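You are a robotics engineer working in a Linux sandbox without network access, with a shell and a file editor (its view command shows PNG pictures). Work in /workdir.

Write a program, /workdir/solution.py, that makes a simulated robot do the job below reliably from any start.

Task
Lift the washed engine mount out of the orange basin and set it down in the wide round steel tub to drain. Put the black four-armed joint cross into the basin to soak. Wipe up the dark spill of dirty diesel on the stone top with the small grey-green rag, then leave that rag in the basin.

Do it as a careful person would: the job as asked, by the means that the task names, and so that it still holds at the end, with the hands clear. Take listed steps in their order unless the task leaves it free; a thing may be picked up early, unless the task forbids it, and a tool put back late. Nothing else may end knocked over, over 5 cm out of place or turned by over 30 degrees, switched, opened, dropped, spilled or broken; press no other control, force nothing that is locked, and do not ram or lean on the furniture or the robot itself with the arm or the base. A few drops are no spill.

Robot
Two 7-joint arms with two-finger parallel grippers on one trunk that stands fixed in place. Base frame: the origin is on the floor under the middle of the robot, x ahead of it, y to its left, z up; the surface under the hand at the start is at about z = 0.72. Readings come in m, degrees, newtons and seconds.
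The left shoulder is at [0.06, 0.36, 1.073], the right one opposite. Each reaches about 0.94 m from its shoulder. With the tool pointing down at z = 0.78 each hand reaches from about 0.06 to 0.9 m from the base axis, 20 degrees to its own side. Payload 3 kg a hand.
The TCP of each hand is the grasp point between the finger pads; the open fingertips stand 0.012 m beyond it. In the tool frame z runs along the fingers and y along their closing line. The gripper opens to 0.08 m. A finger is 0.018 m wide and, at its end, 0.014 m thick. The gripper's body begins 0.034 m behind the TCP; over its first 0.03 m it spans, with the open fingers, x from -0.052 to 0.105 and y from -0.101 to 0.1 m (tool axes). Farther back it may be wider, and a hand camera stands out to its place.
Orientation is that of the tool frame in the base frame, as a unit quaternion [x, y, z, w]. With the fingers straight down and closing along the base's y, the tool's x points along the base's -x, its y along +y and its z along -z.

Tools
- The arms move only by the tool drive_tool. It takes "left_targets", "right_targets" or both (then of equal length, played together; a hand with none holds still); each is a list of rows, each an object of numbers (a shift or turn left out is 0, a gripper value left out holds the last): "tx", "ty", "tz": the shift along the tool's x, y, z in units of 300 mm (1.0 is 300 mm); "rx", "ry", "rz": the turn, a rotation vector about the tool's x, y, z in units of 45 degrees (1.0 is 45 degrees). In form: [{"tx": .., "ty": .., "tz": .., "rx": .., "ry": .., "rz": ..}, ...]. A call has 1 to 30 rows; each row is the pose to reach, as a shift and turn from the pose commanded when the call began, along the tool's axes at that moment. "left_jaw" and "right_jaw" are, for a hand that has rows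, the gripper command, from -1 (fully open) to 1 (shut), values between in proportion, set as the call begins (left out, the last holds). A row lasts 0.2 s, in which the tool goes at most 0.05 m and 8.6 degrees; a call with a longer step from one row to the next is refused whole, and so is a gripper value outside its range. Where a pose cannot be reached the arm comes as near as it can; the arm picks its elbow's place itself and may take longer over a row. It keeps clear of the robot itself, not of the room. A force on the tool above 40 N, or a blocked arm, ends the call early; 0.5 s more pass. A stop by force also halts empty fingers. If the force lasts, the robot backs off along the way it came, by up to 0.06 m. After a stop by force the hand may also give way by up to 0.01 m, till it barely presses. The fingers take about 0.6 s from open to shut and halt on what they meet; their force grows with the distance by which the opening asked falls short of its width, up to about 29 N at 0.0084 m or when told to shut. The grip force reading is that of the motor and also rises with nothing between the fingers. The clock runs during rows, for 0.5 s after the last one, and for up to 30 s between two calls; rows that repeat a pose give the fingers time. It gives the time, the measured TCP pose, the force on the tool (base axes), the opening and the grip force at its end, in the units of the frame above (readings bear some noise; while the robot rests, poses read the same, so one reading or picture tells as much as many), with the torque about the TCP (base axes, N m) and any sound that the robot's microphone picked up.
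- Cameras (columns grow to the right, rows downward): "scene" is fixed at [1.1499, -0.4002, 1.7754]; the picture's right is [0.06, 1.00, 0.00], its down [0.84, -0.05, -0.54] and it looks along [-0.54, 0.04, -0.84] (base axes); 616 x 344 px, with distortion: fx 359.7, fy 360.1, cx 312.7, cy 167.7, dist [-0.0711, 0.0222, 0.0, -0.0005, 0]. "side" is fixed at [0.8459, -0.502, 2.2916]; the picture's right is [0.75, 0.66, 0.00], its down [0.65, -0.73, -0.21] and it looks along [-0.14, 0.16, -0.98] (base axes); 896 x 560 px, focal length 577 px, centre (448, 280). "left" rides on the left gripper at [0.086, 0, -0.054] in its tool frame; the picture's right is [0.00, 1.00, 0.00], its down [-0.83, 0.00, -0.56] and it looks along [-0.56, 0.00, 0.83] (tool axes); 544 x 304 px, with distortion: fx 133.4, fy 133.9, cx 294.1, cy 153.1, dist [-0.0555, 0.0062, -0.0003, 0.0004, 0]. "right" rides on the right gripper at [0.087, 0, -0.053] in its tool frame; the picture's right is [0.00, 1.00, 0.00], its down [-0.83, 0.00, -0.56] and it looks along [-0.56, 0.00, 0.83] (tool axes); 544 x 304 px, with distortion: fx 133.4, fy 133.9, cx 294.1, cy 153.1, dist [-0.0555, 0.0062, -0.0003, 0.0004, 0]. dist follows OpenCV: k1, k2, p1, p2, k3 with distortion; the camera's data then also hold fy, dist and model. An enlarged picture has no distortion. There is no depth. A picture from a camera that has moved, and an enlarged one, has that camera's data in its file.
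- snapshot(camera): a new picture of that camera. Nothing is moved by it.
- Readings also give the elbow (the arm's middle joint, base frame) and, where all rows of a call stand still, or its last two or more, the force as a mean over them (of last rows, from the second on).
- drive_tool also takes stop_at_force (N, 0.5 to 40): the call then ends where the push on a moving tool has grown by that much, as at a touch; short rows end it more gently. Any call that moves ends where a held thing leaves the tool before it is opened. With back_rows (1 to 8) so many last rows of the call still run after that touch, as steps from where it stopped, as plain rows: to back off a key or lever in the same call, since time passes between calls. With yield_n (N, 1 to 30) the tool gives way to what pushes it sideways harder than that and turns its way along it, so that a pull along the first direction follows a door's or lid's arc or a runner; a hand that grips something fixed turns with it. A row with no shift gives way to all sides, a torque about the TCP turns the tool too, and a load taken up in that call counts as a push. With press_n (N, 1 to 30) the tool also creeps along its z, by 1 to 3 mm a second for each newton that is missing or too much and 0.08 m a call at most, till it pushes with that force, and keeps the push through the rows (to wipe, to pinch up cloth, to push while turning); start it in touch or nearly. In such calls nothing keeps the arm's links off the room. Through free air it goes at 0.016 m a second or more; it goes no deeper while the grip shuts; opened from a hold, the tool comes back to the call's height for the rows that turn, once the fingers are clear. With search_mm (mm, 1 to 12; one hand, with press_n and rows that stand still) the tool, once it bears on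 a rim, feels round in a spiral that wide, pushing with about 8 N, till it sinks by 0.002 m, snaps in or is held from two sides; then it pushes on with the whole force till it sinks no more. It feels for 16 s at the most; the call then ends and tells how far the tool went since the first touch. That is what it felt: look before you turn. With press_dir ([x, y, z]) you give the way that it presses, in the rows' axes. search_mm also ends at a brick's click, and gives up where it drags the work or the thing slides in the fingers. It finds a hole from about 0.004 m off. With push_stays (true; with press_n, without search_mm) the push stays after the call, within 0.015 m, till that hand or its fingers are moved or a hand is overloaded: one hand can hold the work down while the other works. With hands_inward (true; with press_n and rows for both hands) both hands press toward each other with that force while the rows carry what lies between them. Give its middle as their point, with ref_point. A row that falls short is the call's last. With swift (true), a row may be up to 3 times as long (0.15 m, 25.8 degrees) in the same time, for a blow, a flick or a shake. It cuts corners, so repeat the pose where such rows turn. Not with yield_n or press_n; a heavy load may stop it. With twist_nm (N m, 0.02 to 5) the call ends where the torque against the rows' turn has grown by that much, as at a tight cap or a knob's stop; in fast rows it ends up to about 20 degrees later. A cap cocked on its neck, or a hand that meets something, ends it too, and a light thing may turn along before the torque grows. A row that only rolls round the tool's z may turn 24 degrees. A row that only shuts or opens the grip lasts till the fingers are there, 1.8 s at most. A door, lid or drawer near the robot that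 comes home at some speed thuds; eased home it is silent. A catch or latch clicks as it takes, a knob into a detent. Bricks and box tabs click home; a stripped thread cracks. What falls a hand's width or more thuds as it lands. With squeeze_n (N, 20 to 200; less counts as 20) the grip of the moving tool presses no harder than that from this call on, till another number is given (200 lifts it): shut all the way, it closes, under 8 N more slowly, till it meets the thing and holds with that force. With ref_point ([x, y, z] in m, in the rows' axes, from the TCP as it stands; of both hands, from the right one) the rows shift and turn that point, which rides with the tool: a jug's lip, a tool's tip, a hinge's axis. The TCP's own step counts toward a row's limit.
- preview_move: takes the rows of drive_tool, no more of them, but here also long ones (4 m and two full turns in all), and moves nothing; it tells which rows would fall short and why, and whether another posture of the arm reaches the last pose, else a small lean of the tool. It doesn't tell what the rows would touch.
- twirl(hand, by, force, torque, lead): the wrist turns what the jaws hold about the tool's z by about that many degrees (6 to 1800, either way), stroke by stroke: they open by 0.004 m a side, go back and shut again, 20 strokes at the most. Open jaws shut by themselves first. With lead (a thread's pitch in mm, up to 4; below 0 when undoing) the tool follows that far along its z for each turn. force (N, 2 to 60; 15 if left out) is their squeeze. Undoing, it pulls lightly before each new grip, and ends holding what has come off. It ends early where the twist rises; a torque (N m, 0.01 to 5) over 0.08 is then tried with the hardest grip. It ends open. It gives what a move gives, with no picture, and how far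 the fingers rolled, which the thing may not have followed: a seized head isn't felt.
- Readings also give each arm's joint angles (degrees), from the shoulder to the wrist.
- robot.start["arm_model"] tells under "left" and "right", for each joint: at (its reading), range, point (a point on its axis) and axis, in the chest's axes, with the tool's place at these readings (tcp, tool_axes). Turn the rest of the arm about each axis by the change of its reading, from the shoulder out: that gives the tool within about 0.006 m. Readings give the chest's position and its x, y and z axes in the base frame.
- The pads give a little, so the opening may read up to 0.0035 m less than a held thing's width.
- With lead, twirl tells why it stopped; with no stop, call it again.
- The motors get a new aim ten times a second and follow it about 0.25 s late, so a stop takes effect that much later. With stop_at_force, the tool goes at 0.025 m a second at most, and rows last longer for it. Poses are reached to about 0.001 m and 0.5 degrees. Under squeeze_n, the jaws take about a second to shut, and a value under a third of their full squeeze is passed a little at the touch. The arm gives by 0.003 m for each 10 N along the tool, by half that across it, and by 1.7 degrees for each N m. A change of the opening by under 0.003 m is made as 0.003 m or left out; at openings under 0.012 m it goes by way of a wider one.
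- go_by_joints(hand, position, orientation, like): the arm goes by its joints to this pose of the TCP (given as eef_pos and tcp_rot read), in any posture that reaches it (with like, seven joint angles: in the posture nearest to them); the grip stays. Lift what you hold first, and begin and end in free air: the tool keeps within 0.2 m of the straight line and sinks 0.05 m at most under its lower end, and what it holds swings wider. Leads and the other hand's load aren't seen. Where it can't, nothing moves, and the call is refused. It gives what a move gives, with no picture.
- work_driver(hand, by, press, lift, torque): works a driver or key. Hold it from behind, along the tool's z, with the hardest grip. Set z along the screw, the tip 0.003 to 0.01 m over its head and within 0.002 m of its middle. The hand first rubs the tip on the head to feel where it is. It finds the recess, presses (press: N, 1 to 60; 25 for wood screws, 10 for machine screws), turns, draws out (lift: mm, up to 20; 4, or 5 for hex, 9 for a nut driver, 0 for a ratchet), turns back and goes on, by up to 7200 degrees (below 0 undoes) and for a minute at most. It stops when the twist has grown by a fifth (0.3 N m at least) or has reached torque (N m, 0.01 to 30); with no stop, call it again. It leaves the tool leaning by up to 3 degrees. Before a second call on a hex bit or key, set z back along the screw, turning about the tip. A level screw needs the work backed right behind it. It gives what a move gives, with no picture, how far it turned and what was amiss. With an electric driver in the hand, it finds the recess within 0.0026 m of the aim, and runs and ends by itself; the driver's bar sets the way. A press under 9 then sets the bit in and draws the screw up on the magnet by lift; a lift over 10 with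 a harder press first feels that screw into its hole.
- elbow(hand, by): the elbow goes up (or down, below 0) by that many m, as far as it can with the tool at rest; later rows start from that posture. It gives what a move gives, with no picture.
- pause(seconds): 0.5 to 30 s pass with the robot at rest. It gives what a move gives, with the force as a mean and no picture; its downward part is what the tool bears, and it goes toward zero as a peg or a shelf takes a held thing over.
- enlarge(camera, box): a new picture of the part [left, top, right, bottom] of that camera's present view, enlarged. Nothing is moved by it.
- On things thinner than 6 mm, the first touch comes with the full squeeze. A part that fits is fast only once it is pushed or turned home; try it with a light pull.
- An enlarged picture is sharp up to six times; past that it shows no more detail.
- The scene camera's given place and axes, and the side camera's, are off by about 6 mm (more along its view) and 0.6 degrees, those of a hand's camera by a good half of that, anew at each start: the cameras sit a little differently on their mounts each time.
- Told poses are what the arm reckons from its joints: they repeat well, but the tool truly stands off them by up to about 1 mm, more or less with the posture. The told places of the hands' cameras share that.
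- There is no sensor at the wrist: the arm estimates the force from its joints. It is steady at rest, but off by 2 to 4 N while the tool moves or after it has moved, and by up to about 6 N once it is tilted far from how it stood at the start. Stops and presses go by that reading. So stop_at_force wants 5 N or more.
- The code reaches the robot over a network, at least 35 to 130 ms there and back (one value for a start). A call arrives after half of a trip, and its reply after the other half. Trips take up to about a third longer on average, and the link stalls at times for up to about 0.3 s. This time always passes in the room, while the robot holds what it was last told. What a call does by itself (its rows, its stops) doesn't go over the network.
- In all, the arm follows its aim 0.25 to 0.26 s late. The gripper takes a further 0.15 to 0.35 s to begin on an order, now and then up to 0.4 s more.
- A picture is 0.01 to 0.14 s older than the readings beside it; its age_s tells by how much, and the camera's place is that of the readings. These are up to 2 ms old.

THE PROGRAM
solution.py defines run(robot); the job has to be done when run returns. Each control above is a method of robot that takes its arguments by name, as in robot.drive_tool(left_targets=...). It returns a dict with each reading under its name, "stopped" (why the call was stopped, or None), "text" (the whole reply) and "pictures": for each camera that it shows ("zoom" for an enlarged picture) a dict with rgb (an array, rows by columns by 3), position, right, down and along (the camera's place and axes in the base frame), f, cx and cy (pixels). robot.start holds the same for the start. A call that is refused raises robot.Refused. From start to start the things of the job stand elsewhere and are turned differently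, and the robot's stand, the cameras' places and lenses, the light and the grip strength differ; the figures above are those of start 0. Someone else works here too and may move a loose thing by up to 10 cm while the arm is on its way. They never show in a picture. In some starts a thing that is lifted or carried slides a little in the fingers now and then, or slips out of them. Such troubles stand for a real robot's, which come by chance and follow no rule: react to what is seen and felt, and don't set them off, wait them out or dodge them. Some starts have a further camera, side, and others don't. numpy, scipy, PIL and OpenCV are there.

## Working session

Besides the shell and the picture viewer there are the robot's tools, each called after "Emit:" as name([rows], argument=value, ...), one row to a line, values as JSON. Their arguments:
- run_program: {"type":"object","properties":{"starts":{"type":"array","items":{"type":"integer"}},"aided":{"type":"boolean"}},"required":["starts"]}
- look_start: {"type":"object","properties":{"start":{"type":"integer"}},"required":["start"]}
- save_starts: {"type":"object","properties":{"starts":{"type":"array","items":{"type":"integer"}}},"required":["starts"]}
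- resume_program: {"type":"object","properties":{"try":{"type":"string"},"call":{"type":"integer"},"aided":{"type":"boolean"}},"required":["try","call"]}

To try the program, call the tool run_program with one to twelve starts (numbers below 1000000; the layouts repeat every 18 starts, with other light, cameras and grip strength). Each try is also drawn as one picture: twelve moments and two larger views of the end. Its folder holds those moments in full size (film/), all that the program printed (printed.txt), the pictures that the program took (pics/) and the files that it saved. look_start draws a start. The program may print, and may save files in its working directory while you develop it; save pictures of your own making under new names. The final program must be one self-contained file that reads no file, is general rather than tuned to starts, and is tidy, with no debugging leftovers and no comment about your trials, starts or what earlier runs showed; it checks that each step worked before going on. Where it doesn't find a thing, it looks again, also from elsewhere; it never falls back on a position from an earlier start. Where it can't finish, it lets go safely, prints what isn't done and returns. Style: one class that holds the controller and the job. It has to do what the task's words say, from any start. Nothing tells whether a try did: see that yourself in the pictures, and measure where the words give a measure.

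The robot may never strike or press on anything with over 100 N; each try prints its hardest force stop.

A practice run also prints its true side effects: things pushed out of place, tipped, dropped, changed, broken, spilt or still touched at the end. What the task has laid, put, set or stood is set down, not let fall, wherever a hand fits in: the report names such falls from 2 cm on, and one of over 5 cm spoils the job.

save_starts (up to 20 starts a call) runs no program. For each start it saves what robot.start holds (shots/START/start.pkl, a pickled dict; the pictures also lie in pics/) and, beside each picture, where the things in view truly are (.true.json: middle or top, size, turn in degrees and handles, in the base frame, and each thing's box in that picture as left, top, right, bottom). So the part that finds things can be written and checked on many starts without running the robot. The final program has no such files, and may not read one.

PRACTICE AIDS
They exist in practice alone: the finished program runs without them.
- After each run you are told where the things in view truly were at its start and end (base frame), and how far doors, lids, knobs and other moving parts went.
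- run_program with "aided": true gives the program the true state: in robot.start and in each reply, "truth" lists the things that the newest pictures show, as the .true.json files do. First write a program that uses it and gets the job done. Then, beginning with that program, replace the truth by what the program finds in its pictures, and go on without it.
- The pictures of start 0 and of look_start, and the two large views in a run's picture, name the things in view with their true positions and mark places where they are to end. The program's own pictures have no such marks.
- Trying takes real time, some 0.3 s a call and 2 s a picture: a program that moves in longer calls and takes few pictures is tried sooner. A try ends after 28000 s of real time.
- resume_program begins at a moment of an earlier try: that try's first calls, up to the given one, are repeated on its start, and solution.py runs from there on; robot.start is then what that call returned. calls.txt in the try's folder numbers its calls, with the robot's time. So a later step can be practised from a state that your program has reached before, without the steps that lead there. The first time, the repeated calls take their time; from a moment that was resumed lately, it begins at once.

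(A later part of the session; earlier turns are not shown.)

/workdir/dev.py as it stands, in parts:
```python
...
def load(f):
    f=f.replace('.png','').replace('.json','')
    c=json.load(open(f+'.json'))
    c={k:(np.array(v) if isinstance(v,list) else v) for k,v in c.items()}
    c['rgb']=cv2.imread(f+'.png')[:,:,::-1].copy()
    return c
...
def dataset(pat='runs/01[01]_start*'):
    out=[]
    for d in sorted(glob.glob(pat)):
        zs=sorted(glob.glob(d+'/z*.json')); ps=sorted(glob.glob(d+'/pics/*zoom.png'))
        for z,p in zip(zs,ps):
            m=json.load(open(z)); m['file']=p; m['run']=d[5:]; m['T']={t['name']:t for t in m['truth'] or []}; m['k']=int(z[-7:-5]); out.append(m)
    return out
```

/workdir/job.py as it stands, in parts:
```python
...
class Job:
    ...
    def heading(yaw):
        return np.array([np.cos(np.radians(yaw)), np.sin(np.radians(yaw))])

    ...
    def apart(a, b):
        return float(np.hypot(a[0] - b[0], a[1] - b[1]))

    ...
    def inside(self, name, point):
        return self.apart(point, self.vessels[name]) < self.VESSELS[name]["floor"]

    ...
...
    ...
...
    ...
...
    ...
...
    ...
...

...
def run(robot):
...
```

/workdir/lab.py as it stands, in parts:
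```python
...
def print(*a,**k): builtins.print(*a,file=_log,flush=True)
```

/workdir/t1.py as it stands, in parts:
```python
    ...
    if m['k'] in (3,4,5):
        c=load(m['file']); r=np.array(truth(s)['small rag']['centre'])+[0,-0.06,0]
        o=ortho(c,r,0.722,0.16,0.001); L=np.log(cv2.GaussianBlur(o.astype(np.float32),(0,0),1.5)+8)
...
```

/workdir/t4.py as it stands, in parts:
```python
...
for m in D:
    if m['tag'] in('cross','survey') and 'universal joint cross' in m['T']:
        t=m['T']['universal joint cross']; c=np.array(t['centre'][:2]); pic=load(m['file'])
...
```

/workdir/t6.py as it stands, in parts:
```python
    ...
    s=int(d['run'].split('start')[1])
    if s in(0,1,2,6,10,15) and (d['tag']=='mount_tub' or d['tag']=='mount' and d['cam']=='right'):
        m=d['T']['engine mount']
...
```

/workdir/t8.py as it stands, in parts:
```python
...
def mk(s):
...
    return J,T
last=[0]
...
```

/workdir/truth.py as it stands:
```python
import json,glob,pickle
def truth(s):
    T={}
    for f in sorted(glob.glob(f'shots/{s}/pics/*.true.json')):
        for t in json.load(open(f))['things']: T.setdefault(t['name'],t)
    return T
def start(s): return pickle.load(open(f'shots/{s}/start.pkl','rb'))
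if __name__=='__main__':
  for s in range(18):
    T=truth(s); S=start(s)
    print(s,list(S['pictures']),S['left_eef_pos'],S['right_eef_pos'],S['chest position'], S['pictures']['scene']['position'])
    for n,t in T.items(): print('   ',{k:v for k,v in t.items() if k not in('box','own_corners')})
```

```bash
                return dict(reply["pictures"]["zoom"], **notes)
        return dict(self.robot.snapshot(camera=camera)["pictures"][camera], **notes)

    @staticmethod
    def grid(centre, half, cell):
        counts = np.round(np.broadcast_to(half, 2) / cell)
        lines = [centre[i] + cell * np.arange(-counts[i], counts[i] + 1) for i in (0, 1)]
        return np.stack(np.meshgrid(*lines, indexing="ij"), -1)

    def plan_view(self, pic, grid, z):
        """The picture laid flat on a level grid, and which of the cells it really shows."""
        points = np.dstack([grid, np.full(grid.shape[:2], z)])
        u, v, depth = self.project(pic, points)
        height, width = pic["rgb"].shape[:2]
        seen = (depth > 0.02) & (u > 1) & (u < width - 1) & (v > 1) & (v < height - 1)
        if "hand" in pic:
            position, axes, opening = pic["hand"]
            eye, rays = (pic["position"] - position) @ axes, (points - pic["position"]) @ axes
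            passing = eye + rays * ((0.009 - eye[0]) / np.minimum(rays[..., :1], -1e-6))
            beside = abs(passing[..., 1]) > 0.4 * opening - 0.002
            seen &= passing[..., 2] > np.where(beside, 0.015, -0.02)
        rgb = pic["rgb"].astype(np.float32)
        if seen.any():
            pixels = pic["f"] * (grid[1, 0, 0] - grid[0, 0, 0]) / np.median(depth[seen])
            if pixels > 1.3:
                rgb = cv2.GaussianBlur(rgb, (0, 0), 0.4 * pixels)
        flat = cv2.remap(rgb, np.float32(u - 0.5), np.float32(v - 0.5), cv2.INTER_LINEAR,
                         borderMode=cv2.BORDER_REPLICATE)
        return flat, seen

    def bare_top(self, pic, grid):
        """The cells of the top that no vessel covers or hides."""
        bare = np.ones(grid.shape[:2], bool)
        eye = np.asarray(pic["position"])
        for name, centre in self.vessels.items():
            size = self.VESSELS[name]
            for z, radius in ((self.TOP, size["foot"]), (size["rim"], size["edges"][1])):
                crossing = grid + (eye[:2] - grid) * (z - self.TOP) / (eye[2] - self.TOP)
                bare &= np.linalg.norm(crossing - centre, axis=2) > radius + 0.01
        return bare

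    @staticmethod
    def edge_field(rgb, seen):
        """Edge directions as complex numbers of the doubled angle, near 1 in size at an edge."""
        level = cv2.GaussianBlur(np.log(rgb + 20), (0, 0), 0.7)
        along_x, along_y = np.gradient(level, axis=(0, 1))
        slope = along_x + 1j * along_y
        field = (slope ** 2).mean(2) / ((abs(slope) ** 2).mean(2) + 0.04 ** 2)
        return field * cv2.erode(np.uint8(seen), np.ones((5, 5), np.uint8))

    @staticmethod
    def best_match(grid, centre, half, scores):
        """The highest score within the searched rectangle and its spot; scores: (yaw, map)."""
        outside = (abs(grid - centre[:2]) > half).any(2)
        best = (-1.0, None)
        for yaw, score in scores:
            score = np.where(outside, -1, score)
            cell = np.unravel_index(score.argmax(), score.shape)
            if score[cell] > best[0]:
                best = (score[cell], np.array([*grid[cell], yaw]))
        return best

    def find_vessel(self, name, pics, centre, half, cell=0.002):
        """Matches the two edges of the rim; several cameras may disagree by two cells."""
        size = self.VESSELS[name]
        grid = self.grid(centre, np.add(half, 0.23), cell)
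        local = self.grid((0, 0), 0.23, cell) @ [1, 1j]
        ring = sum(np.maximum(1 - abs(abs(local) - radius) / cell, 0) for radius in size["edges"])
        ring = ring / ring.sum() * np.exp(-2j * np.angle(local))
        total = 0
        for pic in pics:
            field = self.edge_field(*self.plan_view(pic, grid, size["rim"]))
            score = fftconvolve(field, ring, "same").real
            if len(pics) > 1:
                score = 0.85 * cv2.dilate(score, np.ones((5, 5))) + 0.15 * cv2.blur(score, (5, 5))
            total = total + score / len(pics)
        score, spot = self.best_match(grid, centre, half, [(0, total)])
        return spot[:2] if score > 0.3 else None

    def find_mount(self, pic, centre, half, lenient=False):
        """Matches the bright top edges of the two plates, 0.128 m long and 0.044 m apart."""
        grid = self.grid(centre, np.max(half) + 0.085, 0.001)
        rgb, seen = self.plan_view(pic, grid, self.THINGS["mount"]["face"])
        level = np.log(rgb.min(2) + 15)
        middle = level.shape[0] // 2
        length = np.zeros((1, 161), np.float32)
        length[0, 17:144], length[0, :15], length[0, -15:] = 1 / 127, -1 / 127, -1 / 127

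        def match(yaw):
            turn = cv2.getRotationMatrix2D((middle, middle), 90 - yaw, 1)
            turned = cv2.blur(cv2.warpAffine(level, turn, level.shape), (5, 3))
            shown = np.uint8(cv2.warpAffine(np.float32(seen), turn, level.shape) > 0.99)
            steps = np.array([turned - np.roll(turned, side, 0) for side in (5, -5)])
            ridge = np.clip(steps.min(0) / 0.4, -0.3, 1) + np.clip(steps / 0.5, -0.5, 1).mean(0)
            ridge *= 0.5 * cv2.erode(shown, np.ones((13, 5), np.uint8))
            bar = cv2.filter2D(ridge, -1, length, borderType=cv2.BORDER_CONSTANT)
            bars = np.array([np.roll(bar, side, 0) for side in (22, -22)])
            return cv2.warpAffine(0.5 * (bars.min(0) + bars.mean(0)), turn, level.shape,
                                  flags=cv2.INTER_LINEAR | cv2.WARP_INVERSE_MAP)

        score, spot = self.best_match(grid, centre, half,
                                      ((yaw, match(yaw)) for yaw in range(0, 180, 3)))
        faint = lenient or self.inside("tub", spot)
        return spot if score > (0.22 if faint else 0.38) else None

    def find_cross(self, pic, centre, half, lenient=False):
        """Matches the shading of a four-armed body and the streaks along its polished pins."""
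        cell = 0.001 if np.max(half) < 0.16 else 0.0015
        grid = self.grid(centre, np.add(half, 0.06), cell)
        rgb, seen = self.plan_view(pic, grid, self.THINGS["cross"]["face"])
        field = self.edge_field(rgb, seen)
        level = cv2.GaussianBlur(np.log(rgb.mean(2) + 15), (0, 0), 0.001 / cell)
        local = self.grid((0, 0), 0.056, cell) @ [1, 1j]
        disc = (abs(local) < 0.054) / (abs(local) < 0.054).sum()
        variance = fftconvolve(level ** 2, disc, "same") - fftconvolve(level, disc, "same") ** 2
        spread = np.sqrt(np.maximum(variance, 0) + 0.12 ** 2)
        shown = fftconvolve(seen, disc, "same") > (0.6 if lenient else 0.85)
        soaking = np.linalg.norm(grid - self.vessels["basin"], axis=2) < 0.11

        def likeness(pattern):
            pattern = pattern - (pattern * disc).sum()
            pattern /= np.sqrt((pattern ** 2 * disc).sum())
            return fftconvolve(level, pattern * disc, "same") / spread

        def match(yaw):
            turn = np.exp(1j * np.radians(yaw))
            across, out = np.sort(np.abs([(local / turn).real, (local / turn).imag]), axis=0)
            body = (across < 0.012) & (out < 0.031) | (abs(local) < 0.023)
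            pins = (across < 0.011) & (out >= 0.031) & (out < 0.049)
            gleam = (across < 0.005) & (out > 0.032) & (out < 0.046)
            shadow = -0.8 * np.clip((0.040 - abs(local)) / 0.018, 0, 1)
            shade = likeness(np.select([gleam, pins, body], [0.3, -0.6, -1.0], shadow))
            if soaking.any():
                lighter = likeness(np.select([gleam, pins, body], [1.0, 0.5, 0.5], 0.0))
                shade = np.where(soaking, np.maximum(shade, lighter), shade)
            streaks = []
            for arm in turn * np.array([1, 1j, -1, -1j]):
                pin = (abs((local / arm).real - 0.039) < 0.006) & (abs((local / arm).imag) < 0.009)
                streaks.append(fftconvolve(-(field / turn ** 2 * (turn / arm) ** 2).real,
                                           pin / pin.sum(), "same"))
            streaks = np.sort(streaks, axis=0)
            return shown * (0.5 * shade + 0.25 * (streaks.mean(0) + streaks[:2].mean(0)))

        score, spot = self.best_match(grid, centre, half,
                                      ((yaw, match(yaw)) for yaw in range(0, 90, 5)))
        return spot if score > (0.3 if lenient else 0.43) else None

    def tints(self, pic, grid, z):
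        """How much greener and warmer than the stone each cell is, and where that can be told."""
        rgb, seen = self.plan_view(pic, grid, z)
        red, green, blue = np.log(cv2.GaussianBlur(rgb, (0, 0), 1.3) + 8).transpose(2, 0, 1)
        tints = np.dstack([green - (red + blue) / 2, red - blue, (red + green + blue) / 3])
        stone = seen & self.bare_top(pic, grid)
        if stone.sum() > 8000 or pic["camera"] not in self.stone and stone.any():
            self.stone[pic["camera"]] = np.median(tints[stone], axis=0)
        greener, warmer, lighter = (tints - self.stone.get(pic["camera"], 0)).transpose(2, 0, 1)
        return greener, warmer, seen & (lighter > -0.8)

    def rag_cells(self, pic, grid, z):
        greener, warmer, clear = self.tints(pic, grid, z)
        return clear & (greener > 0.02) & (greener < 0.075) & (warmer > 0.035), warmer

    @staticmethod
    def patches(mask, grid, centre, half):
        """The solid patches of a mask that lie in the searched rectangle, largest first."""
        disc = cv2.getStructuringElement(cv2.MORPH_ELLIPSE, (7, 7))
        count, labels = cv2.connectedComponents(cv2.morphologyEx(
            cv2.morphologyEx(np.uint8(mask), cv2.MORPH_CLOSE, np.ones((3, 3))),
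            cv2.MORPH_OPEN, disc))
        found = sorted((labels == i for i in range(1, count)), key=np.sum, reverse=True)
        return [patch for patch in found if 250 < patch.sum() < 8000
                and (abs(grid[patch].mean(0) - centre[:2]) <= half).all()]

    def find_rag(self, pic, centre, half, lenient=False):
        """A yellowish green patch: a point of cloth near its middle, and its long axis."""
        grid = self.grid(centre, np.add(half, 0.09), 0.002)
        mask, warmer = self.rag_cells(pic, grid, self.THINGS["rag"]["face"])
        for patch in self.patches(mask, grid, centre, np.add(half, 0.01 * lenient)):
            if warmer[patch].mean() > 0.055:
                offsets = (grid[patch] - grid[patch].mean(0)) @ [1, 1j]
                depth = cv2.distanceTransform(np.uint8(patch), cv2.DIST_L2, 3)[patch]
                middle = np.where(depth >= min(4, depth.max()), abs(offsets), 1).argmin()
                return np.array([*grid[patch][middle], np.angle((offsets ** 2).sum(), True) / 2])
        return None

    def find_spill(self, pic, centre, half):
        """The middle of a green patch on the top that is no warmer than the stone."""
        grid = self.grid(centre, np.add(half, 0.06), 0.002)
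        greener, warmer, clear = self.tints(pic, grid, self.TOP)
        mask = clear & self.bare_top(pic, grid) & (greener > 0.018)
        for patch in self.patches(mask, grid, centre, half):
            if warmer[patch].mean() < 0.04 and greener[patch].mean() > 0.025:
                return grid[patch].mean(0)
        return None

    def residue(self, pic, centre):
        """The cells round the spill's place that still show a film of diesel."""
        grid = self.grid(centre, 0.11, 0.002)
        greener, warmer, clear = self.tints(pic, grid, self.TOP)
        near = np.linalg.norm(grid - centre, axis=2) < 0.07
        film = clear & near & self.bare_top(pic, grid) & (greener - 0.08 * warmer > 0.013)
        return grid[cv2.morphologyEx(np.uint8(film), cv2.MORPH_OPEN, np.ones((3, 3))) > 0]

    # ------------------------------------------------------------------ searching

    def stand_over(self, point, z, back=0.0):
        """Takes the hand over a point, or as near as the arm comfortably gets."""
        arm = np.subtract(point[:2], (back, 0)) - self.SHOULDERS["right"]
        reach = np.linalg.norm(arm)
        self.travel([*(self.SHOULDERS["right"] + arm / reach * np.clip(reach, 0.28, 0.72)),
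                     z, 0, 0])

    def views(self, near):
        """Pictures of the work area from one place after another, with what each covers."""
        for centre in sorted(self.LOOKOUTS, key=lambda c: (c[0], self.apart(c, near))):
            self.stand_over(centre, 1.12, back=0.06)
            yield self.look("right", centre, (0.22, 0.25)), centre, (0.21, 0.22)
        self.stand_over(self.REST, 1.2)
        for camera in ["left", *self.fixed_cameras]:
            yield (self.look(camera, *self.AREA), *self.AREA)

    def sight(self, thing, near, half, **options):
        """Looks for a thing near a point with the working hand's camera."""
        find = {"mount": self.find_mount, "cross": self.find_cross, "rag": self.find_rag}[thing]
        pic = self.look("right", near, half + 0.075, self.THINGS[thing]["face"])
        spot = find(pic, near, half, **options)
        if spot is not None:
            self.places[thing] = spot
        return spot

    def locate(self, thing):
        """The thing's spot as seen from right above it; first where it was last known."""
        find = {"mount": self.find_mount, "cross": self.find_cross, "rag": self.find_rag}[thing]
        last = self.places.get(thing)
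        guesses = (find(*view) for view in self.views(self.pose() if last is None else last))
        for guess in itertools.chain([last], guesses):
            if guess is not None:
                self.stand_over(guess, self.THINGS[thing]["look"])
                spot = self.sight(thing, guess, 0.12)
                if spot is not None:
                    return spot
        raise RuntimeError(f"the {thing} is nowhere to be seen")

    def locate_vessel(self, name, pics):
        """Finds a vessel in the pictures or from elsewhere, and measures it from above."""
        guesses = (self.find_vessel(name, [pic], centre, np.add(half, 0.1), 0.004)
                   for pic, centre, half in self.views(self.pose()))
        for guess in itertools.chain([self.find_vessel(name, pics, *self.AREA, 0.004)], guesses):
            if guess is not None:
                self.stand_over(guess, 1.2, back=0.13)
                centre = self.find_vessel(name, [self.look("right")], guess, 0.12)
                if centre is not None:
                    self.vessels[name] = centre
                    return
        raise RuntimeError(f"the {name} is nowhere to be seen")

    def vessel_moved(self, name):
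        """Looks whether the vessel under the hand has been moved, and notes its new place."""
        centre = self.find_vessel(name, [self.look("right")], self.vessels[name], 0.13)
        if centre is None or self.apart(centre, self.vessels[name]) < 0.025:
            return False
        self.vessels[name] = centre
        return True

    def locate_spill(self):
        """Parks the left hand where it sees the spill, and notes who else sees it."""
        for lookout in self.LEFT_LOOKOUTS:
            if self.drive(lookout, hand="left"):
                continue
            for camera, (centre, half) in itertools.product(
                    ["left", *self.fixed_cameras], [((0.48, -0.08), 0.22), self.AREA]):
                if camera not in self.spill_views:
                    pic = self.look(camera, centre, half)
                    spill = self.find_spill(pic, centre, half)
                    if spill is not None and all(self.apart(spill, other) < 0.06
                                                 for other in self.spill_views.values()):
                        self.spill_views[camera] = spill
                    if self.places.get("rag") is None:
                        self.places["rag"] = self.find_rag(pic, centre, half)
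            if self.spill_views:
                self.places["spill"] = next(iter(self.spill_views.values()))
                return

    # ------------------------------------------------------------------- handling

    def lose(self):
        """Notes that the held thing has left the fingers, about where the hand is."""
        if self.held:
            self.places[self.held] = self.pose()[:2]
        self.held = None

    def still_held(self):
        opening = self.state["right_opening"]
        if self.held == "rag" and opening < 0.001:
            below = self.pose()[:3] - (0, 0, 0.03)
            cloth, _ = self.rag_cells(self.look("right"), self.grid(below, 0.02, 0.002), below[2])
            if cloth.mean() < 0.1:
                self.lose()
        elif self.held != "rag" and (opening < 0.008 or self.state["right_finger_force"] < 4):
            self.lose()
        return self.held is not None

    def carry(self, goal, step=0.025):
        """Moves the held thing through free air; False if it has slipped out."""
        for _ in range(2):
            stop = self.drive(goal, step=step)
            if not self.still_held():
                return False
            if not stop:
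                return True
        raise RuntimeError(f"the {self.held} could not be carried: {stop}")

    def plan_grip(self, thing, spot):
        """The poses from which to look at the thing, to hover over it and to grip it."""
        size = self.THINGS[thing]
        options = []
        for turn, side, tilt in itertools.product(
                size["turns"], range(0, 360, size["period"]), size["tilts"]):
            grip = np.array([*spot[:2], size["grip"] + 0.0001 * tilt,
                             self.wrist_yaw(spot, spot[2] + turn + side), tilt])
            options.append((abs(turn - size["turns"][0]) / 12 + tilt / 10,
                            [self.at_height(grip, size["look"]),
                             self.at_height(grip, size["hover"]), grip]))
        way = self.choose(options, load=thing == "cross")
        if way is None:
            raise RuntimeError(f"the hand has no room to grip the {thing}")
        return way

    def close_on(self, thing, grip):
        """Sinks round the thing and shuts the fingers; False if it isn't as expected."""
        blocked = self.drive(grip + (0, 0, 0.004, 0, 0), step=0.003, stop_at_force=8)
        if thing == "rag":
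            if self.pose()[2] > grip[2] + 0.02:
                return False
            if blocked or self.drive(grip - (0, 0, 0.003, 0, 0), step=0.001, stop_at_force=6):
                grip = self.pose() + (0, 0, 0.0005, 0, 0)
            self.drive(grip)
        elif blocked or self.drive(grip, step=0.002, stop_at_force=8):
            if self.pose()[2] > grip[2] + 0.004:
                return False
        self.set_jaws(0)
        narrowest, widest = self.THINGS[thing]["width"]
        return narrowest < self.state["right_opening"] < widest

    def fetch(self, thing):
        """Finds a thing, grips it and lifts it, as often as it is moved or slips out."""
        size = self.THINGS[thing]
        doubted = None
        for _ in range(self.TRIES):
            self.set_jaws(0.08)
            spot = self.locate(thing)
            self.travel(self.plan_grip(thing, spot)[0])
            spot = self.sight(thing, spot, 0.03)
            if spot is None:
                continue
            look, hover, grip = self.plan_grip(thing, spot)
            self.travel(look)
            if self.drive(hover, step=0.03):
                continue
            if doubted is None or self.apart(spot, doubted) > 0.01:
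                near = self.sight(thing, spot, 0.03, lenient=True)
                if near is None or self.apart(near, spot) > 0.012:
                    doubted = spot
                    continue
            if self.close_on(thing, grip):
                self.held, self.picked_at = thing, grip
                if self.carry(self.at_height(grip, size["carry"]), step=0.02):
                    return spot
        raise RuntimeError(f"the {thing} could not be picked up")

    def lower(self, rest):
        """Lowers the held thing till it stands; False if it is lost or meets something early."""
        thing = self.held
        early = self.drive(self.at_height(rest, rest[2] + 0.045), step=0.005, stop_at_force=10)
        if early and self.pose()[2] > rest[2] + 0.06 or not self.still_held():
            return False
        self.touch_down(rest - (0, 0, 0.008, 0, 0), 12 if thing == "mount" else 6)
        return self.held is not None

    def release(self):
        self.set_jaws(self.state["right_opening"] + (0.04 if self.held == "rag" else 0.018))
        self.lose()

    def deliver(self, thing, vessel, offsets, rest_z):
        """Takes a held thing to the first reachable offset from a vessel's middle and leaves it."""
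        carry_z = self.THINGS[thing]["carry"]
        for _ in range(self.TRIES):
            options = []
            for (rank, offset), yaw in itertools.product(enumerate(offsets), (0, 45, -45, 90)):
                rest = np.array([*(self.vessels[vessel] + offset), rest_z, yaw, 0])
                options.append((rank + abs(yaw) / 20, [self.at_height(rest, carry_z), rest]))
            way = self.choose(options)
            if way is None:
                raise RuntimeError(f"the hand cannot reach into the {vessel}")
            if not self.carry(way[0]):
                return False
            if self.vessel_moved(vessel):
                continue
            if self.lower(way[1]) and not self.vessel_moved(vessel):
                self.release()
                self.travel(self.at_height(self.pose(), self.THINGS[thing]["look"]))
                spot = self.sight(thing, way[1], 0.06)
                return spot is not None and self.inside(vessel, spot)
            if not self.held or not self.carry(self.at_height(self.pose(), carry_z)):
                return False
        raise RuntimeError(f"something is in the way of the {thing} in the {vessel}")

    # -------------------------------------------------------------------- the job

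    def survey(self):
        for name in self.VESSELS:
            self.locate_vessel(name, [self.cameras[camera] for camera in ("scene", "left", "right")])

    def free_spot(self, distance):
        """An offset in the basin along the strip that the mount has left, toward the middle."""
        offset, along = self.vacated[:2], self.heading(self.vacated[2])
        return offset + distance * along * (1 if offset @ along < 0 else -1)

    def move_mount(self):
        self.places["mount"] = self.vessels["basin"]
        for _ in range(self.TRIES):
            spot = self.fetch("mount")
            if self.vacated is None:
                self.vacated = spot - (*self.vessels["basin"], 0)
            inward = self.SHOULDERS["right"] - self.vessels["tub"]
            offsets = [inward / np.linalg.norm(inward) * d for d in (0, 0.02, 0.04, 0.055)]
            if self.deliver("mount", "tub", offsets, self.THINGS["mount"]["grip"]):
                return
        raise RuntimeError("the mount would not stay in the tub")

    def soak_cross(self):
        for _ in range(self.TRIES):
            self.fetch("cross")
            if self.deliver("cross", "basin", [self.free_spot(-0.012)], 0.741):
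                return
        raise RuntimeError("the cross would not stay in the basin")

    def strokes(self, centre, yaw, z):
        """Back-and-forth passes over a point, along the fingers' closing line."""
        return [[np.array([*(centre + lane * self.heading(yaw) + side * self.heading(yaw + 90)),
                           z, yaw, 0]) for side in (0.04, -0.04, 0)]
                for lane in (-0.014, 0.014, 0)]

    def rub(self, centre):
        """Lays the held rag on the spill and rubs it about under the fingertips."""
        size = self.THINGS["rag"]
        options = []
        for yaw in range(-60, 181, 15):
            rest = np.array([*centre, size["grip"] + 0.002, yaw, 0])
            passes = itertools.chain(*self.strokes(centre, yaw, rest[2]))
            options.append((0, [self.at_height(rest, size["carry"]), rest, *passes]))
        way = self.choose(options)
        if way is None:
            raise RuntimeError("the hand has no room over the spill")
        if not self.carry(way[0], step=0.04) or not self.lower(way[1]):
            return
        self.release()
        self.drive(self.at_height(way[1], size["hover"] + 0.03), step=0.02)
        spot = self.sight("rag", centre, 0.05)
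        if spot is None:
            return
        rest = np.array([*spot[:2], *way[1][2:]])
        self.set_jaws(0.012)
        self.drive(self.at_height(rest, rest[2] + 0.035), step=0.02)
        self.touch_down(rest - (0, 0, 0.005, 0, 0), 6)
        for index in range(6):
            stroke = self.strokes(centre, rest[3], self.pose()[2])[index % 3]
            if self.drive(*stroke, step=0.008, press_n=5):
                break
        self.places["rag"] = self.pose()[:2]
        self.drive(self.at_height(self.pose(), size["hover"]), step=0.015)

    def wipe_spill(self):
        if not self.spill_views:
            raise RuntimeError("the spill is nowhere to be seen")
        centre = self.places["spill"]
        for _ in range(self.TRIES):
            self.rub_round = None
            if not self.held:
                self.fetch("rag")
            self.rub(centre)
            if not self.held:
                self.fetch("rag")
            films = [self.residue(self.look(camera, seen, 0.11), seen) - seen
                     for camera, seen in self.spill_views.items()]
            film = max(films, key=len)
            if len(film) < 25:
                return
            centre = self.places["spill"] + 0.7 * film.mean(0)
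        raise RuntimeError("some of the spill would not come off")

    def leave_rag(self):
        for _ in range(self.TRIES):
            if not self.held:
                self.fetch("rag")
            if self.deliver("rag", "basin", [self.free_spot(0.06)], 0.764):
                return
        raise RuntimeError("the rag would not stay in the basin")

    def withdraw(self):
        """Puts back whatever is still in the fingers and takes the hand clear."""
        if self.held and self.carry(self.at_height(self.picked_at, self.THINGS[self.held]["carry"])):
            self.lower(self.picked_at)
        self.set_jaws(0.08)
        self.travel(self.REST)

    def work(self):
        steps = [("set the engine mount down in the tub", self.move_mount),
                 ("put the joint cross into the basin", self.soak_cross),
                 ("wipe up the spill", self.wipe_spill),
                 ("leave the rag in the basin", self.leave_rag)]
        try:
            self.locate_spill()
            self.survey()
            while steps:
                steps[0][1]()
                steps.pop(0)
        except (RuntimeError, self.robot.Refused) as reason:
            print(f"Stopped, as {reason}. Not done: {'; '.join(name for name, _ in steps)}.")
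        try:
            self.withdraw()
        except (RuntimeError, self.robot.Refused) as reason:
            print(f"The hand could not be taken clear, as {reason}.")


def run(robot):
    Job(robot).work()
E
cat > tail.py <<'E'


# ---- development tracing (not part of the final program)
import builtins as _b, time as _t, functools as _f, traceback as _tb
_log = open('log.txt', 'w')
def _fmt(x):
    if isinstance(x, dict): return '<pic %s>' % x.get('camera') if 'rgb' in x else '{..}'
    if isinstance(x, np.ndarray): return np.array2string(x, precision=3, suppress_small=True, separator=',').replace(' ', '') if x.size < 8 else '<%s>' % (x.shape,)
    if isinstance(x, (list, tuple)): return '[' + ','.join(_fmt(i) for i in x[:3]) + (',..' if len(x) > 3 and not np.isscalar(x[0]) else ''.join(',' + _fmt(i) for i in x[3:6])) + ']'
    if isinstance(x, (float, np.floating)): return '%.3f' % x
    return str(x)[:90]
_depth = [0]
def _w(s): _b.print('  ' * _depth[0] + s, file=_log, flush=True)
def _trace(name, enter=False, state=False, args=True):
    raw = Job.__dict__[name]; static = isinstance(raw, staticmethod); fn = raw.__func__ if static else raw
    def g(*a, **k):
        shown = (' '.join(_fmt(i) for i in (a if static else a[1:])) + ' ' + ' '.join(f'{n}={_fmt(v)}' for n, v in k.items())) if args else ''
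        if enter: _w(f'> {name} {shown}'); _depth[0] += 1
        try: r = fn(*a, **k)
        finally:
            if enter: _depth[0] -= 1
        s = ''
        if state:
            S = a[0].state; s = f" | t={S['time']:.1f} p={_fmt(a[0].pose())} F={S['right_wrist_force']} o={S['right_opening']} g={S['right_finger_force']}"
        _w(f"{'< ' if enter else ''}{name} {'' if enter else shown} -> {_fmt(r)}{s}")
        return r
    setattr(Job, name, staticmethod(g) if static else g)
for _n in ('move_mount', 'soak_cross', 'wipe_spill', 'leave_rag', 'fetch', 'deliver', 'rub', 'locate', 'locate_spill', 'withdraw'): _trace(_n, enter=True)
for _n in ('drive', 'set_jaws'): _trace(_n, state=True)
for _n in ('find_vessel', 'find_mount', 'find_cross', 'find_rag', 'find_spill', 'residue', 'still_held', 'vessel_moved'): _trace(_n)
for _n in ('best_match', 'choose', 'reachable'): _trace(_n, args=False)
_run = run
def run(robot):
    job = Job(robot)
    try: job.work()
    except Exception: _w(_tb.format_exc()); _b.print(_tb.format_exc()[-600:])
    _w(f"END vessels={ {k: _fmt(v) for k, v in job.vessels.items()} } spill={ {k: _fmt(v) for k, v in job.spill_views.items()} } cpu={_t.process_time():.0f}")
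    if 'spill' in job.places:
        pic = job.look('side' if 'side' in job.cameras else 'scene', job.places['spill'], 0.1)
        cv2.imwrite('spill_end.png', job.plan_view(pic, job.grid(job.places['spill'], 0.09, 0.0006), 0.72)[0][:, :, ::-1])
E
cat > mk.sh <<'E'
#!/bin/bash
cd /workdir; cat job.py tail.py > solution.py; python -m py_compile solution.py
E
chmod +x mk.sh; ./mk.sh
cat > t8.py <<'E'
from dev import *
from truth import *
import job, types, time, sys
class R: pass
def mk(s):
    r=R(); r.start=start(s); J=job.Job(r); T=truth(s)
    J.vessels={'basin':np.array(T['wash basin']['centre'][:2]),'tub':np.array(T['catch tub']['centre'][:2])}
    return J,T
last=[0]
bm=job.Job.best_match
def bm2(*a):
    r=bm(*a); last[0]=r[0]; return r
job.Job.best_match=staticmethod(bm2)
if __name__=='__main__':
  for s in list(range(36)):
    J,T=mk(s); o=[]
    for n in J.VESSELS:
        c=J.find_vessel(n,[J.cameras[k] for k in('scene','left','right')],*J.AREA,0.004); o.append('%s %.2f e%s'%(n,last[0],None if c is None else round(1000*J.apart(c,J.vessels[n]))))
    print(s,o)
E
python t8.py
```

```text
0 ['basin 0.69 e5', 'tub 0.76 e2']
1 ['basin 0.53 e11', 'tub 0.57 e2']
2 ['basin 0.55 e17', 'tub 0.56 e17']
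3 ['basin 0.55 e10', 'tub 0.64 e13']
4 ['basin 0.59 e3', 'tub 0.60 e8']
5 ['basin 0.60 e4', 'tub 0.67 e4']
6 ['basin 0.65 e1', 'tub 0.72 e6']
7 ['basin 0.66 e10', 'tub 0.65 e4']
8 ['basin 0.61 e10', 'tub 0.61 e6']
9 ['basin 0.57 e4', 'tub 0.46 e8']
10 ['basin 0.62 e5', 'tub 0.64 e11']
11 ['basin 0.64 e2', 'tub 0.68 e8']
12 ['basin 0.55 e15', 'tub 0.52 e6']
13 ['basin 0.62 e4', 'tub 0.59 e7']
14 ['basin 0.57 e12', 'tub 0.67 e14']
15 ['basin 0.58 e5', 'tub 0.55 e11']
16 ['basin 0.65 e7', 'tub 0.59 e15']
17 ['basin 0.56 e7', 'tub 0.63 e9']
18 ['basin 0.64 e6', 'tub 0.64 e4']
19 ['basin 0.57 e8', 'tub 0.59 e10']
20 ['basin 0.61 e8', 'tub 0.69 e8']
21 ['basin 0.51 e6', 'tub 0.64 e7']
22 ['basin 0.57 e3', 'tub 0.58 e12']
23 ['basin 0.62 e10', 'tub 0.73 e9']
24 ['basin 0.58 e12', 'tub 0.66 e10']
25 ['basin 0.63 e10', 'tub 0.65 e6']
26 ['basin 0.68 e3', 'tub 0.71 e7']
27 ['basin 0.61 e2', 'tub 0.63 e7']
28 ['basin 0.61 e4', 'tub 0.61 e2']
29 ['basin 0.66 e7', 'tub 0.59 e8']
30 ['basin 0.53 e10', 'tub 0.60 e10']
31 ['basin 0.58 e12', 'tub 0.67 e15']
32 ['basin 0.66 e6', 'tub 0.65 e4']
33 ['basin 0.65 e4', 'tub 0.65 e1']
34 ['basin 0.65 e7', 'tub 0.62 e10']
35 ['basin 0.65 e4', 'tub 0.63 e7']
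```

```bash
cd /workdir && python - <<'E'
s=open('job.py').read()
s=s.replace("""                streaks.append(fftconvolve(-(field / turn ** 2 * (turn / arm) ** 2).real,
                                           pin / pin.sum(), "same"))""","""                streaks.append(fftconvolve(-(field / arm ** 2).real, pin / pin.sum(), "same"))""")
s=s.replace("            self.rub_round = None\n","")
open('job.py','w').write(s)
E
./mk.sh; cat > t9.py <<'E'
from t8 import *
from multiprocessing import Pool
D=dataset()
def one(run):
    s=int(run.split('start')[1]); J,T=mk(s); o=[]
    def rep(tag,sp,c): o.append('%s %.2f e%s'%(tag,last[0],None if sp is None else round(1000*J.apart(sp,c))))
    for d in D:
        if d['run']!=run: continue
        pic=load(d['file']); pic['camera']=d['cam']; t=d['T']
        if d['tag']=='cross':
            c=np.array(t['universal joint cross']['centre']) if 'universal joint cross' in t else None
            if c is not None: rep('x',J.find_cross(pic,c,0.12 if d['pos'][2]>0.95 else 0.03,lenient=d['pos'][2]<0.95),c)
        if d['tag']=='basin' and 'universal joint cross' in t:
            c=np.array(t['universal joint cross']['centre'])
            if J.inside('basin',c): rep('xb',J.find_cross(pic,c,0.06),c)
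        if d['tag']=='basin' and 'small rag' in t and J.inside('basin',t['small rag']['centre']):
            c=np.array(t['small rag']['centre']); last[0]=0; rep('rb',J.find_rag(pic,c,0.06),c)
        if d['tag']=='rag':
            c=np.array(T['small rag']['centre']); last[0]=0; sp=J.find_rag(pic,c,0.12); rep('r'+d['cam'][0],sp,c); o[-1]+=' y%s'%(None if sp is None else round(sp[2]))
            if d['cam']!='right':
                sp=J.find_spill(pic,c,0.22); o.append('sp%s'%(None if sp is None else (1000*(sp-c[:2])).round()))
                if sp is not None: o.append('res%d'%len(J.residue(pic,sp)))
        if d['tag'] in('mount','mount_tub') and d['cam']=='right':
            m=t['engine mount']; c=np.array(m['centre'])[:2]-0.017*J.heading(m['yaw']-90); sp=J.find_mount(pic,c,0.12); rep('m',sp,c)
    return run+' '+' | '.join(o).replace(' 0.00','')
for l in Pool(4).map(one,sorted(set(d['run'] for d in D))): print(l)
E
nproc; time python t9.py
```

```text
2
010_start2 rl e2 y28 | sp[ -22. -142.] | res1140 | rs e32 y26 | sp[ -51. -159.] | res1077 | m 0.82 e12 | m 0.42 e4 | m 0.29 e8 | x 0.61 e4 | x 0.48 e6 | xb 0.67 e2 | rr e6 y30 | rr e8 y28 | xb 0.57 e3 | rb e2
010_start3 rl e6 y30 | sp[ -20. -140.] | res1044 | rs e24 y28 | sp[ -45. -136.] | res1125 | m 0.83 e6 | m 0.71 e6 | m 0.35 e6 | x 0.70 e2 | x 0.63 e3 | xb 0.68 e2 | rr e4 y28 | rr e4 y28 | xb 0.59 e1 | rb e4
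010_start5 rl e6 y28 | sp[ -27. -152.] | res1078 | rs e19 y27 | sp[  -8. -138.] | res1058 | m 0.88 e4 | m 0.85 e2 | m 0.38 e6 | x 0.70 e6 | x 0.62 e4 | xb 0.67 e6 | rr e3 y28 | rr e4 y26 | xb 0.59 e7 | rb e6
011_start0 rl e2 y31 | sp[ -21. -151.] | res1162 | rs e13 y39 | sp[ -20. -154.] | res1149 | m 0.84 e6 | m 0.84 e4 | m 0.32 e1 | x 0.73 e3 | x 0.62 e5 | xb 0.69 e2 | rr e4 y28 | rr e3 y28 | xb 0.29 eNone | rb e6
011_start1 rl e8 y31 | sp[ -16. -154.] | res1127 | rs e29 y26 | sp[  -1. -158.] | res1048 | m 0.82 e6 | m 0.68 e8 | m 0.34 e3 | x 0.63 e3 | x 0.42 e5 | xb 0.68 e3 | rr e4 y28 | rr e4 y28 | xb 0.59 e2 | rb e4
011_start10 rl e4 y29 | sp[ -25. -151.] | res1063 | rs e13 y32 | sp[ -20. -152.] | res1072 | m 0.80 e4 | m 0.56 e5 | m 0.33 e3 | x 0.68 e4 | x 0.65 e4 | rr e2 y28 | rr e3 y28 | rb e6
011_start11 rl e6 y30 | sp[ -27. -145.] | res1121 | rs e3 y27 | sp[ -24. -147.] | res1139 | m 0.83 e4 | m 0.57 e3 | m 0.37 e8 | x 0.62 e1 | x 0.52 e1 | xb 0.69 e4 | rr e4 y29 | rr e3 y29 | xb 0.58 e4 | rb e6
011_start12 rl e2 y30 | sp[ -23. -149.] | res1077 | rs e28 y26 | sp[  -7. -142.] | res685 | m 0.81 e4 | m 0.57 e4 | m 0.35 e6 | x 0.71 e1 | x 0.60 e2 | rr e4 y29 | rr e3 y28 | rb e8
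011_start13 rl e4 y29 | sp[ -21. -139.] | res1033 | rs e8 y29 | sp[ -24. -149.] | res1072 | m 0.88 e0 | m 0.80 e2 | m 0.36 e5 | x 0.61 e1 | x 0.43 e1 | xb 0.68 e4 | rr e0 y30 | rr e2 y28 | xb 0.60 e6 | rb e8
011_start14 rl e10 y31 | sp[ -31. -158.] | res1112 | rs e17 y27 | sp[ -29. -160.] | res1052 | m 0.84 e2 | m 0.74 e2 | m 0.34 e8 | x 0.68 e4 | x 0.61 e3 | xb 0.70 e5 | rr e3 y27 | rr e3 y27 | xb 0.59 e7 | rb e7
011_start15 rl e7 y31 | sp[ -29. -144.] | res1059 | rs e9 y27 | sp[ -15. -146.] | res1060 | m 0.82 e5 | m 0.84 e1 | m 0.33 e4 | x 0.68 e6 | x 0.53 e4 | xb 0.73 e2 | rr e3 y29 | rr e0 y28 | xb 0.59 e4 | rb e3
011_start6 rl e3 y31 | sp[ -21. -148.] | res1087 | rs e2 y29 | sp[ -24. -146.] | res1068 | m 0.84 e3 | m 0.65 e4 | m 0.38 e6 | x 0.64 e0 | x 0.51 e2 | xb 0.70 e4 | rr e2 y28 | rr e4 y28 | xb 0.57 e5 | rb e6
011_start7 rl e6 y30 | sp[ -16. -146.] | res1136 | rs e11 y27 | sp[ -24. -136.] | res1170 | m 0.81 e5 | m 0.83 e5 | m 0.88 e4 | x 0.70 e4 | x 0.60 e4
011_start8 rl e4 y28 | sp[ -24. -139.] | res1044 | rs e10 y27 | sp[ -14. -145.] | res1065 | m 0.82 e8 | m 0.75 e9 | m 0.36 e12 | x 0.64 e7 | x 0.42 e6 | xb 0.71 e9 | rr e8 y28 | rr e8 y28 | xb 0.58 e10 | rb e13
011_start9 rl e2 y28 | sp[ -25. -142.] | res1054 | rs e36 y28 | sp[ -18. -173.] | res1026 | m 0.83 e6 | m 0.87 e6 | m 0.39 e6 | x 0.71 e2 | x 0.47 e4 | x 0.66 e2 | x 0.62 e4 | rr e4 y28 | rr e4 y28 | rb e7
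real	0m25.622s
user	0m47.395s
sys	0m2.217s
```

Emit:
run_program(starts=[4])

```text
start 4: the program ran to its end; ended at 257 s after 130 calls; force stops 0; side effects: none; picture: runs/014_start4/film.png
truly, at the start (base frame, m): engine mount middle [0.717, -0.687, 0.793], turned 120.0 degrees; catch tub middle [0.732, -0.209, 0.76], turned -177.0 degrees; universal joint cross middle [0.396, -0.384, 0.733], turned 104.0 degrees; wash basin middle [0.67, -0.69, 0.789], turned -90.0 degrees; small rag middle [0.522, 0.025, 0.729], its own corners [[0.489, -0.015, 0.72], [0.491, -0.015, 0.72], [0.49, -0.016, 0.723], [0.49, -0.012, 0.728]], 23% lying open
truly, at the end (base frame, m): engine mount middle [0.731, -0.193, 0.793], turned -180.0 degrees; catch tub middle [0.732, -0.209, 0.76], turned -177.0 degrees; universal joint cross middle [0.71, -0.706, 0.737], turned 135.0 degrees; wash basin middle [0.67, -0.69, 0.789], turned -90.0 degrees; small rag middle [0.669, -0.649, 0.741], its own corners [[0.688, -0.703, 0.745], [0.691, -0.698, 0.746], [0.692, -0.701, 0.75], [0.677, -0.703, 0.748]], 21% lying open
[ WARN:0@424.422] global loadsave.cpp:1063 imwrite_ Unsupported depth image for selected encoder is fallbacked to CV_8U.
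```

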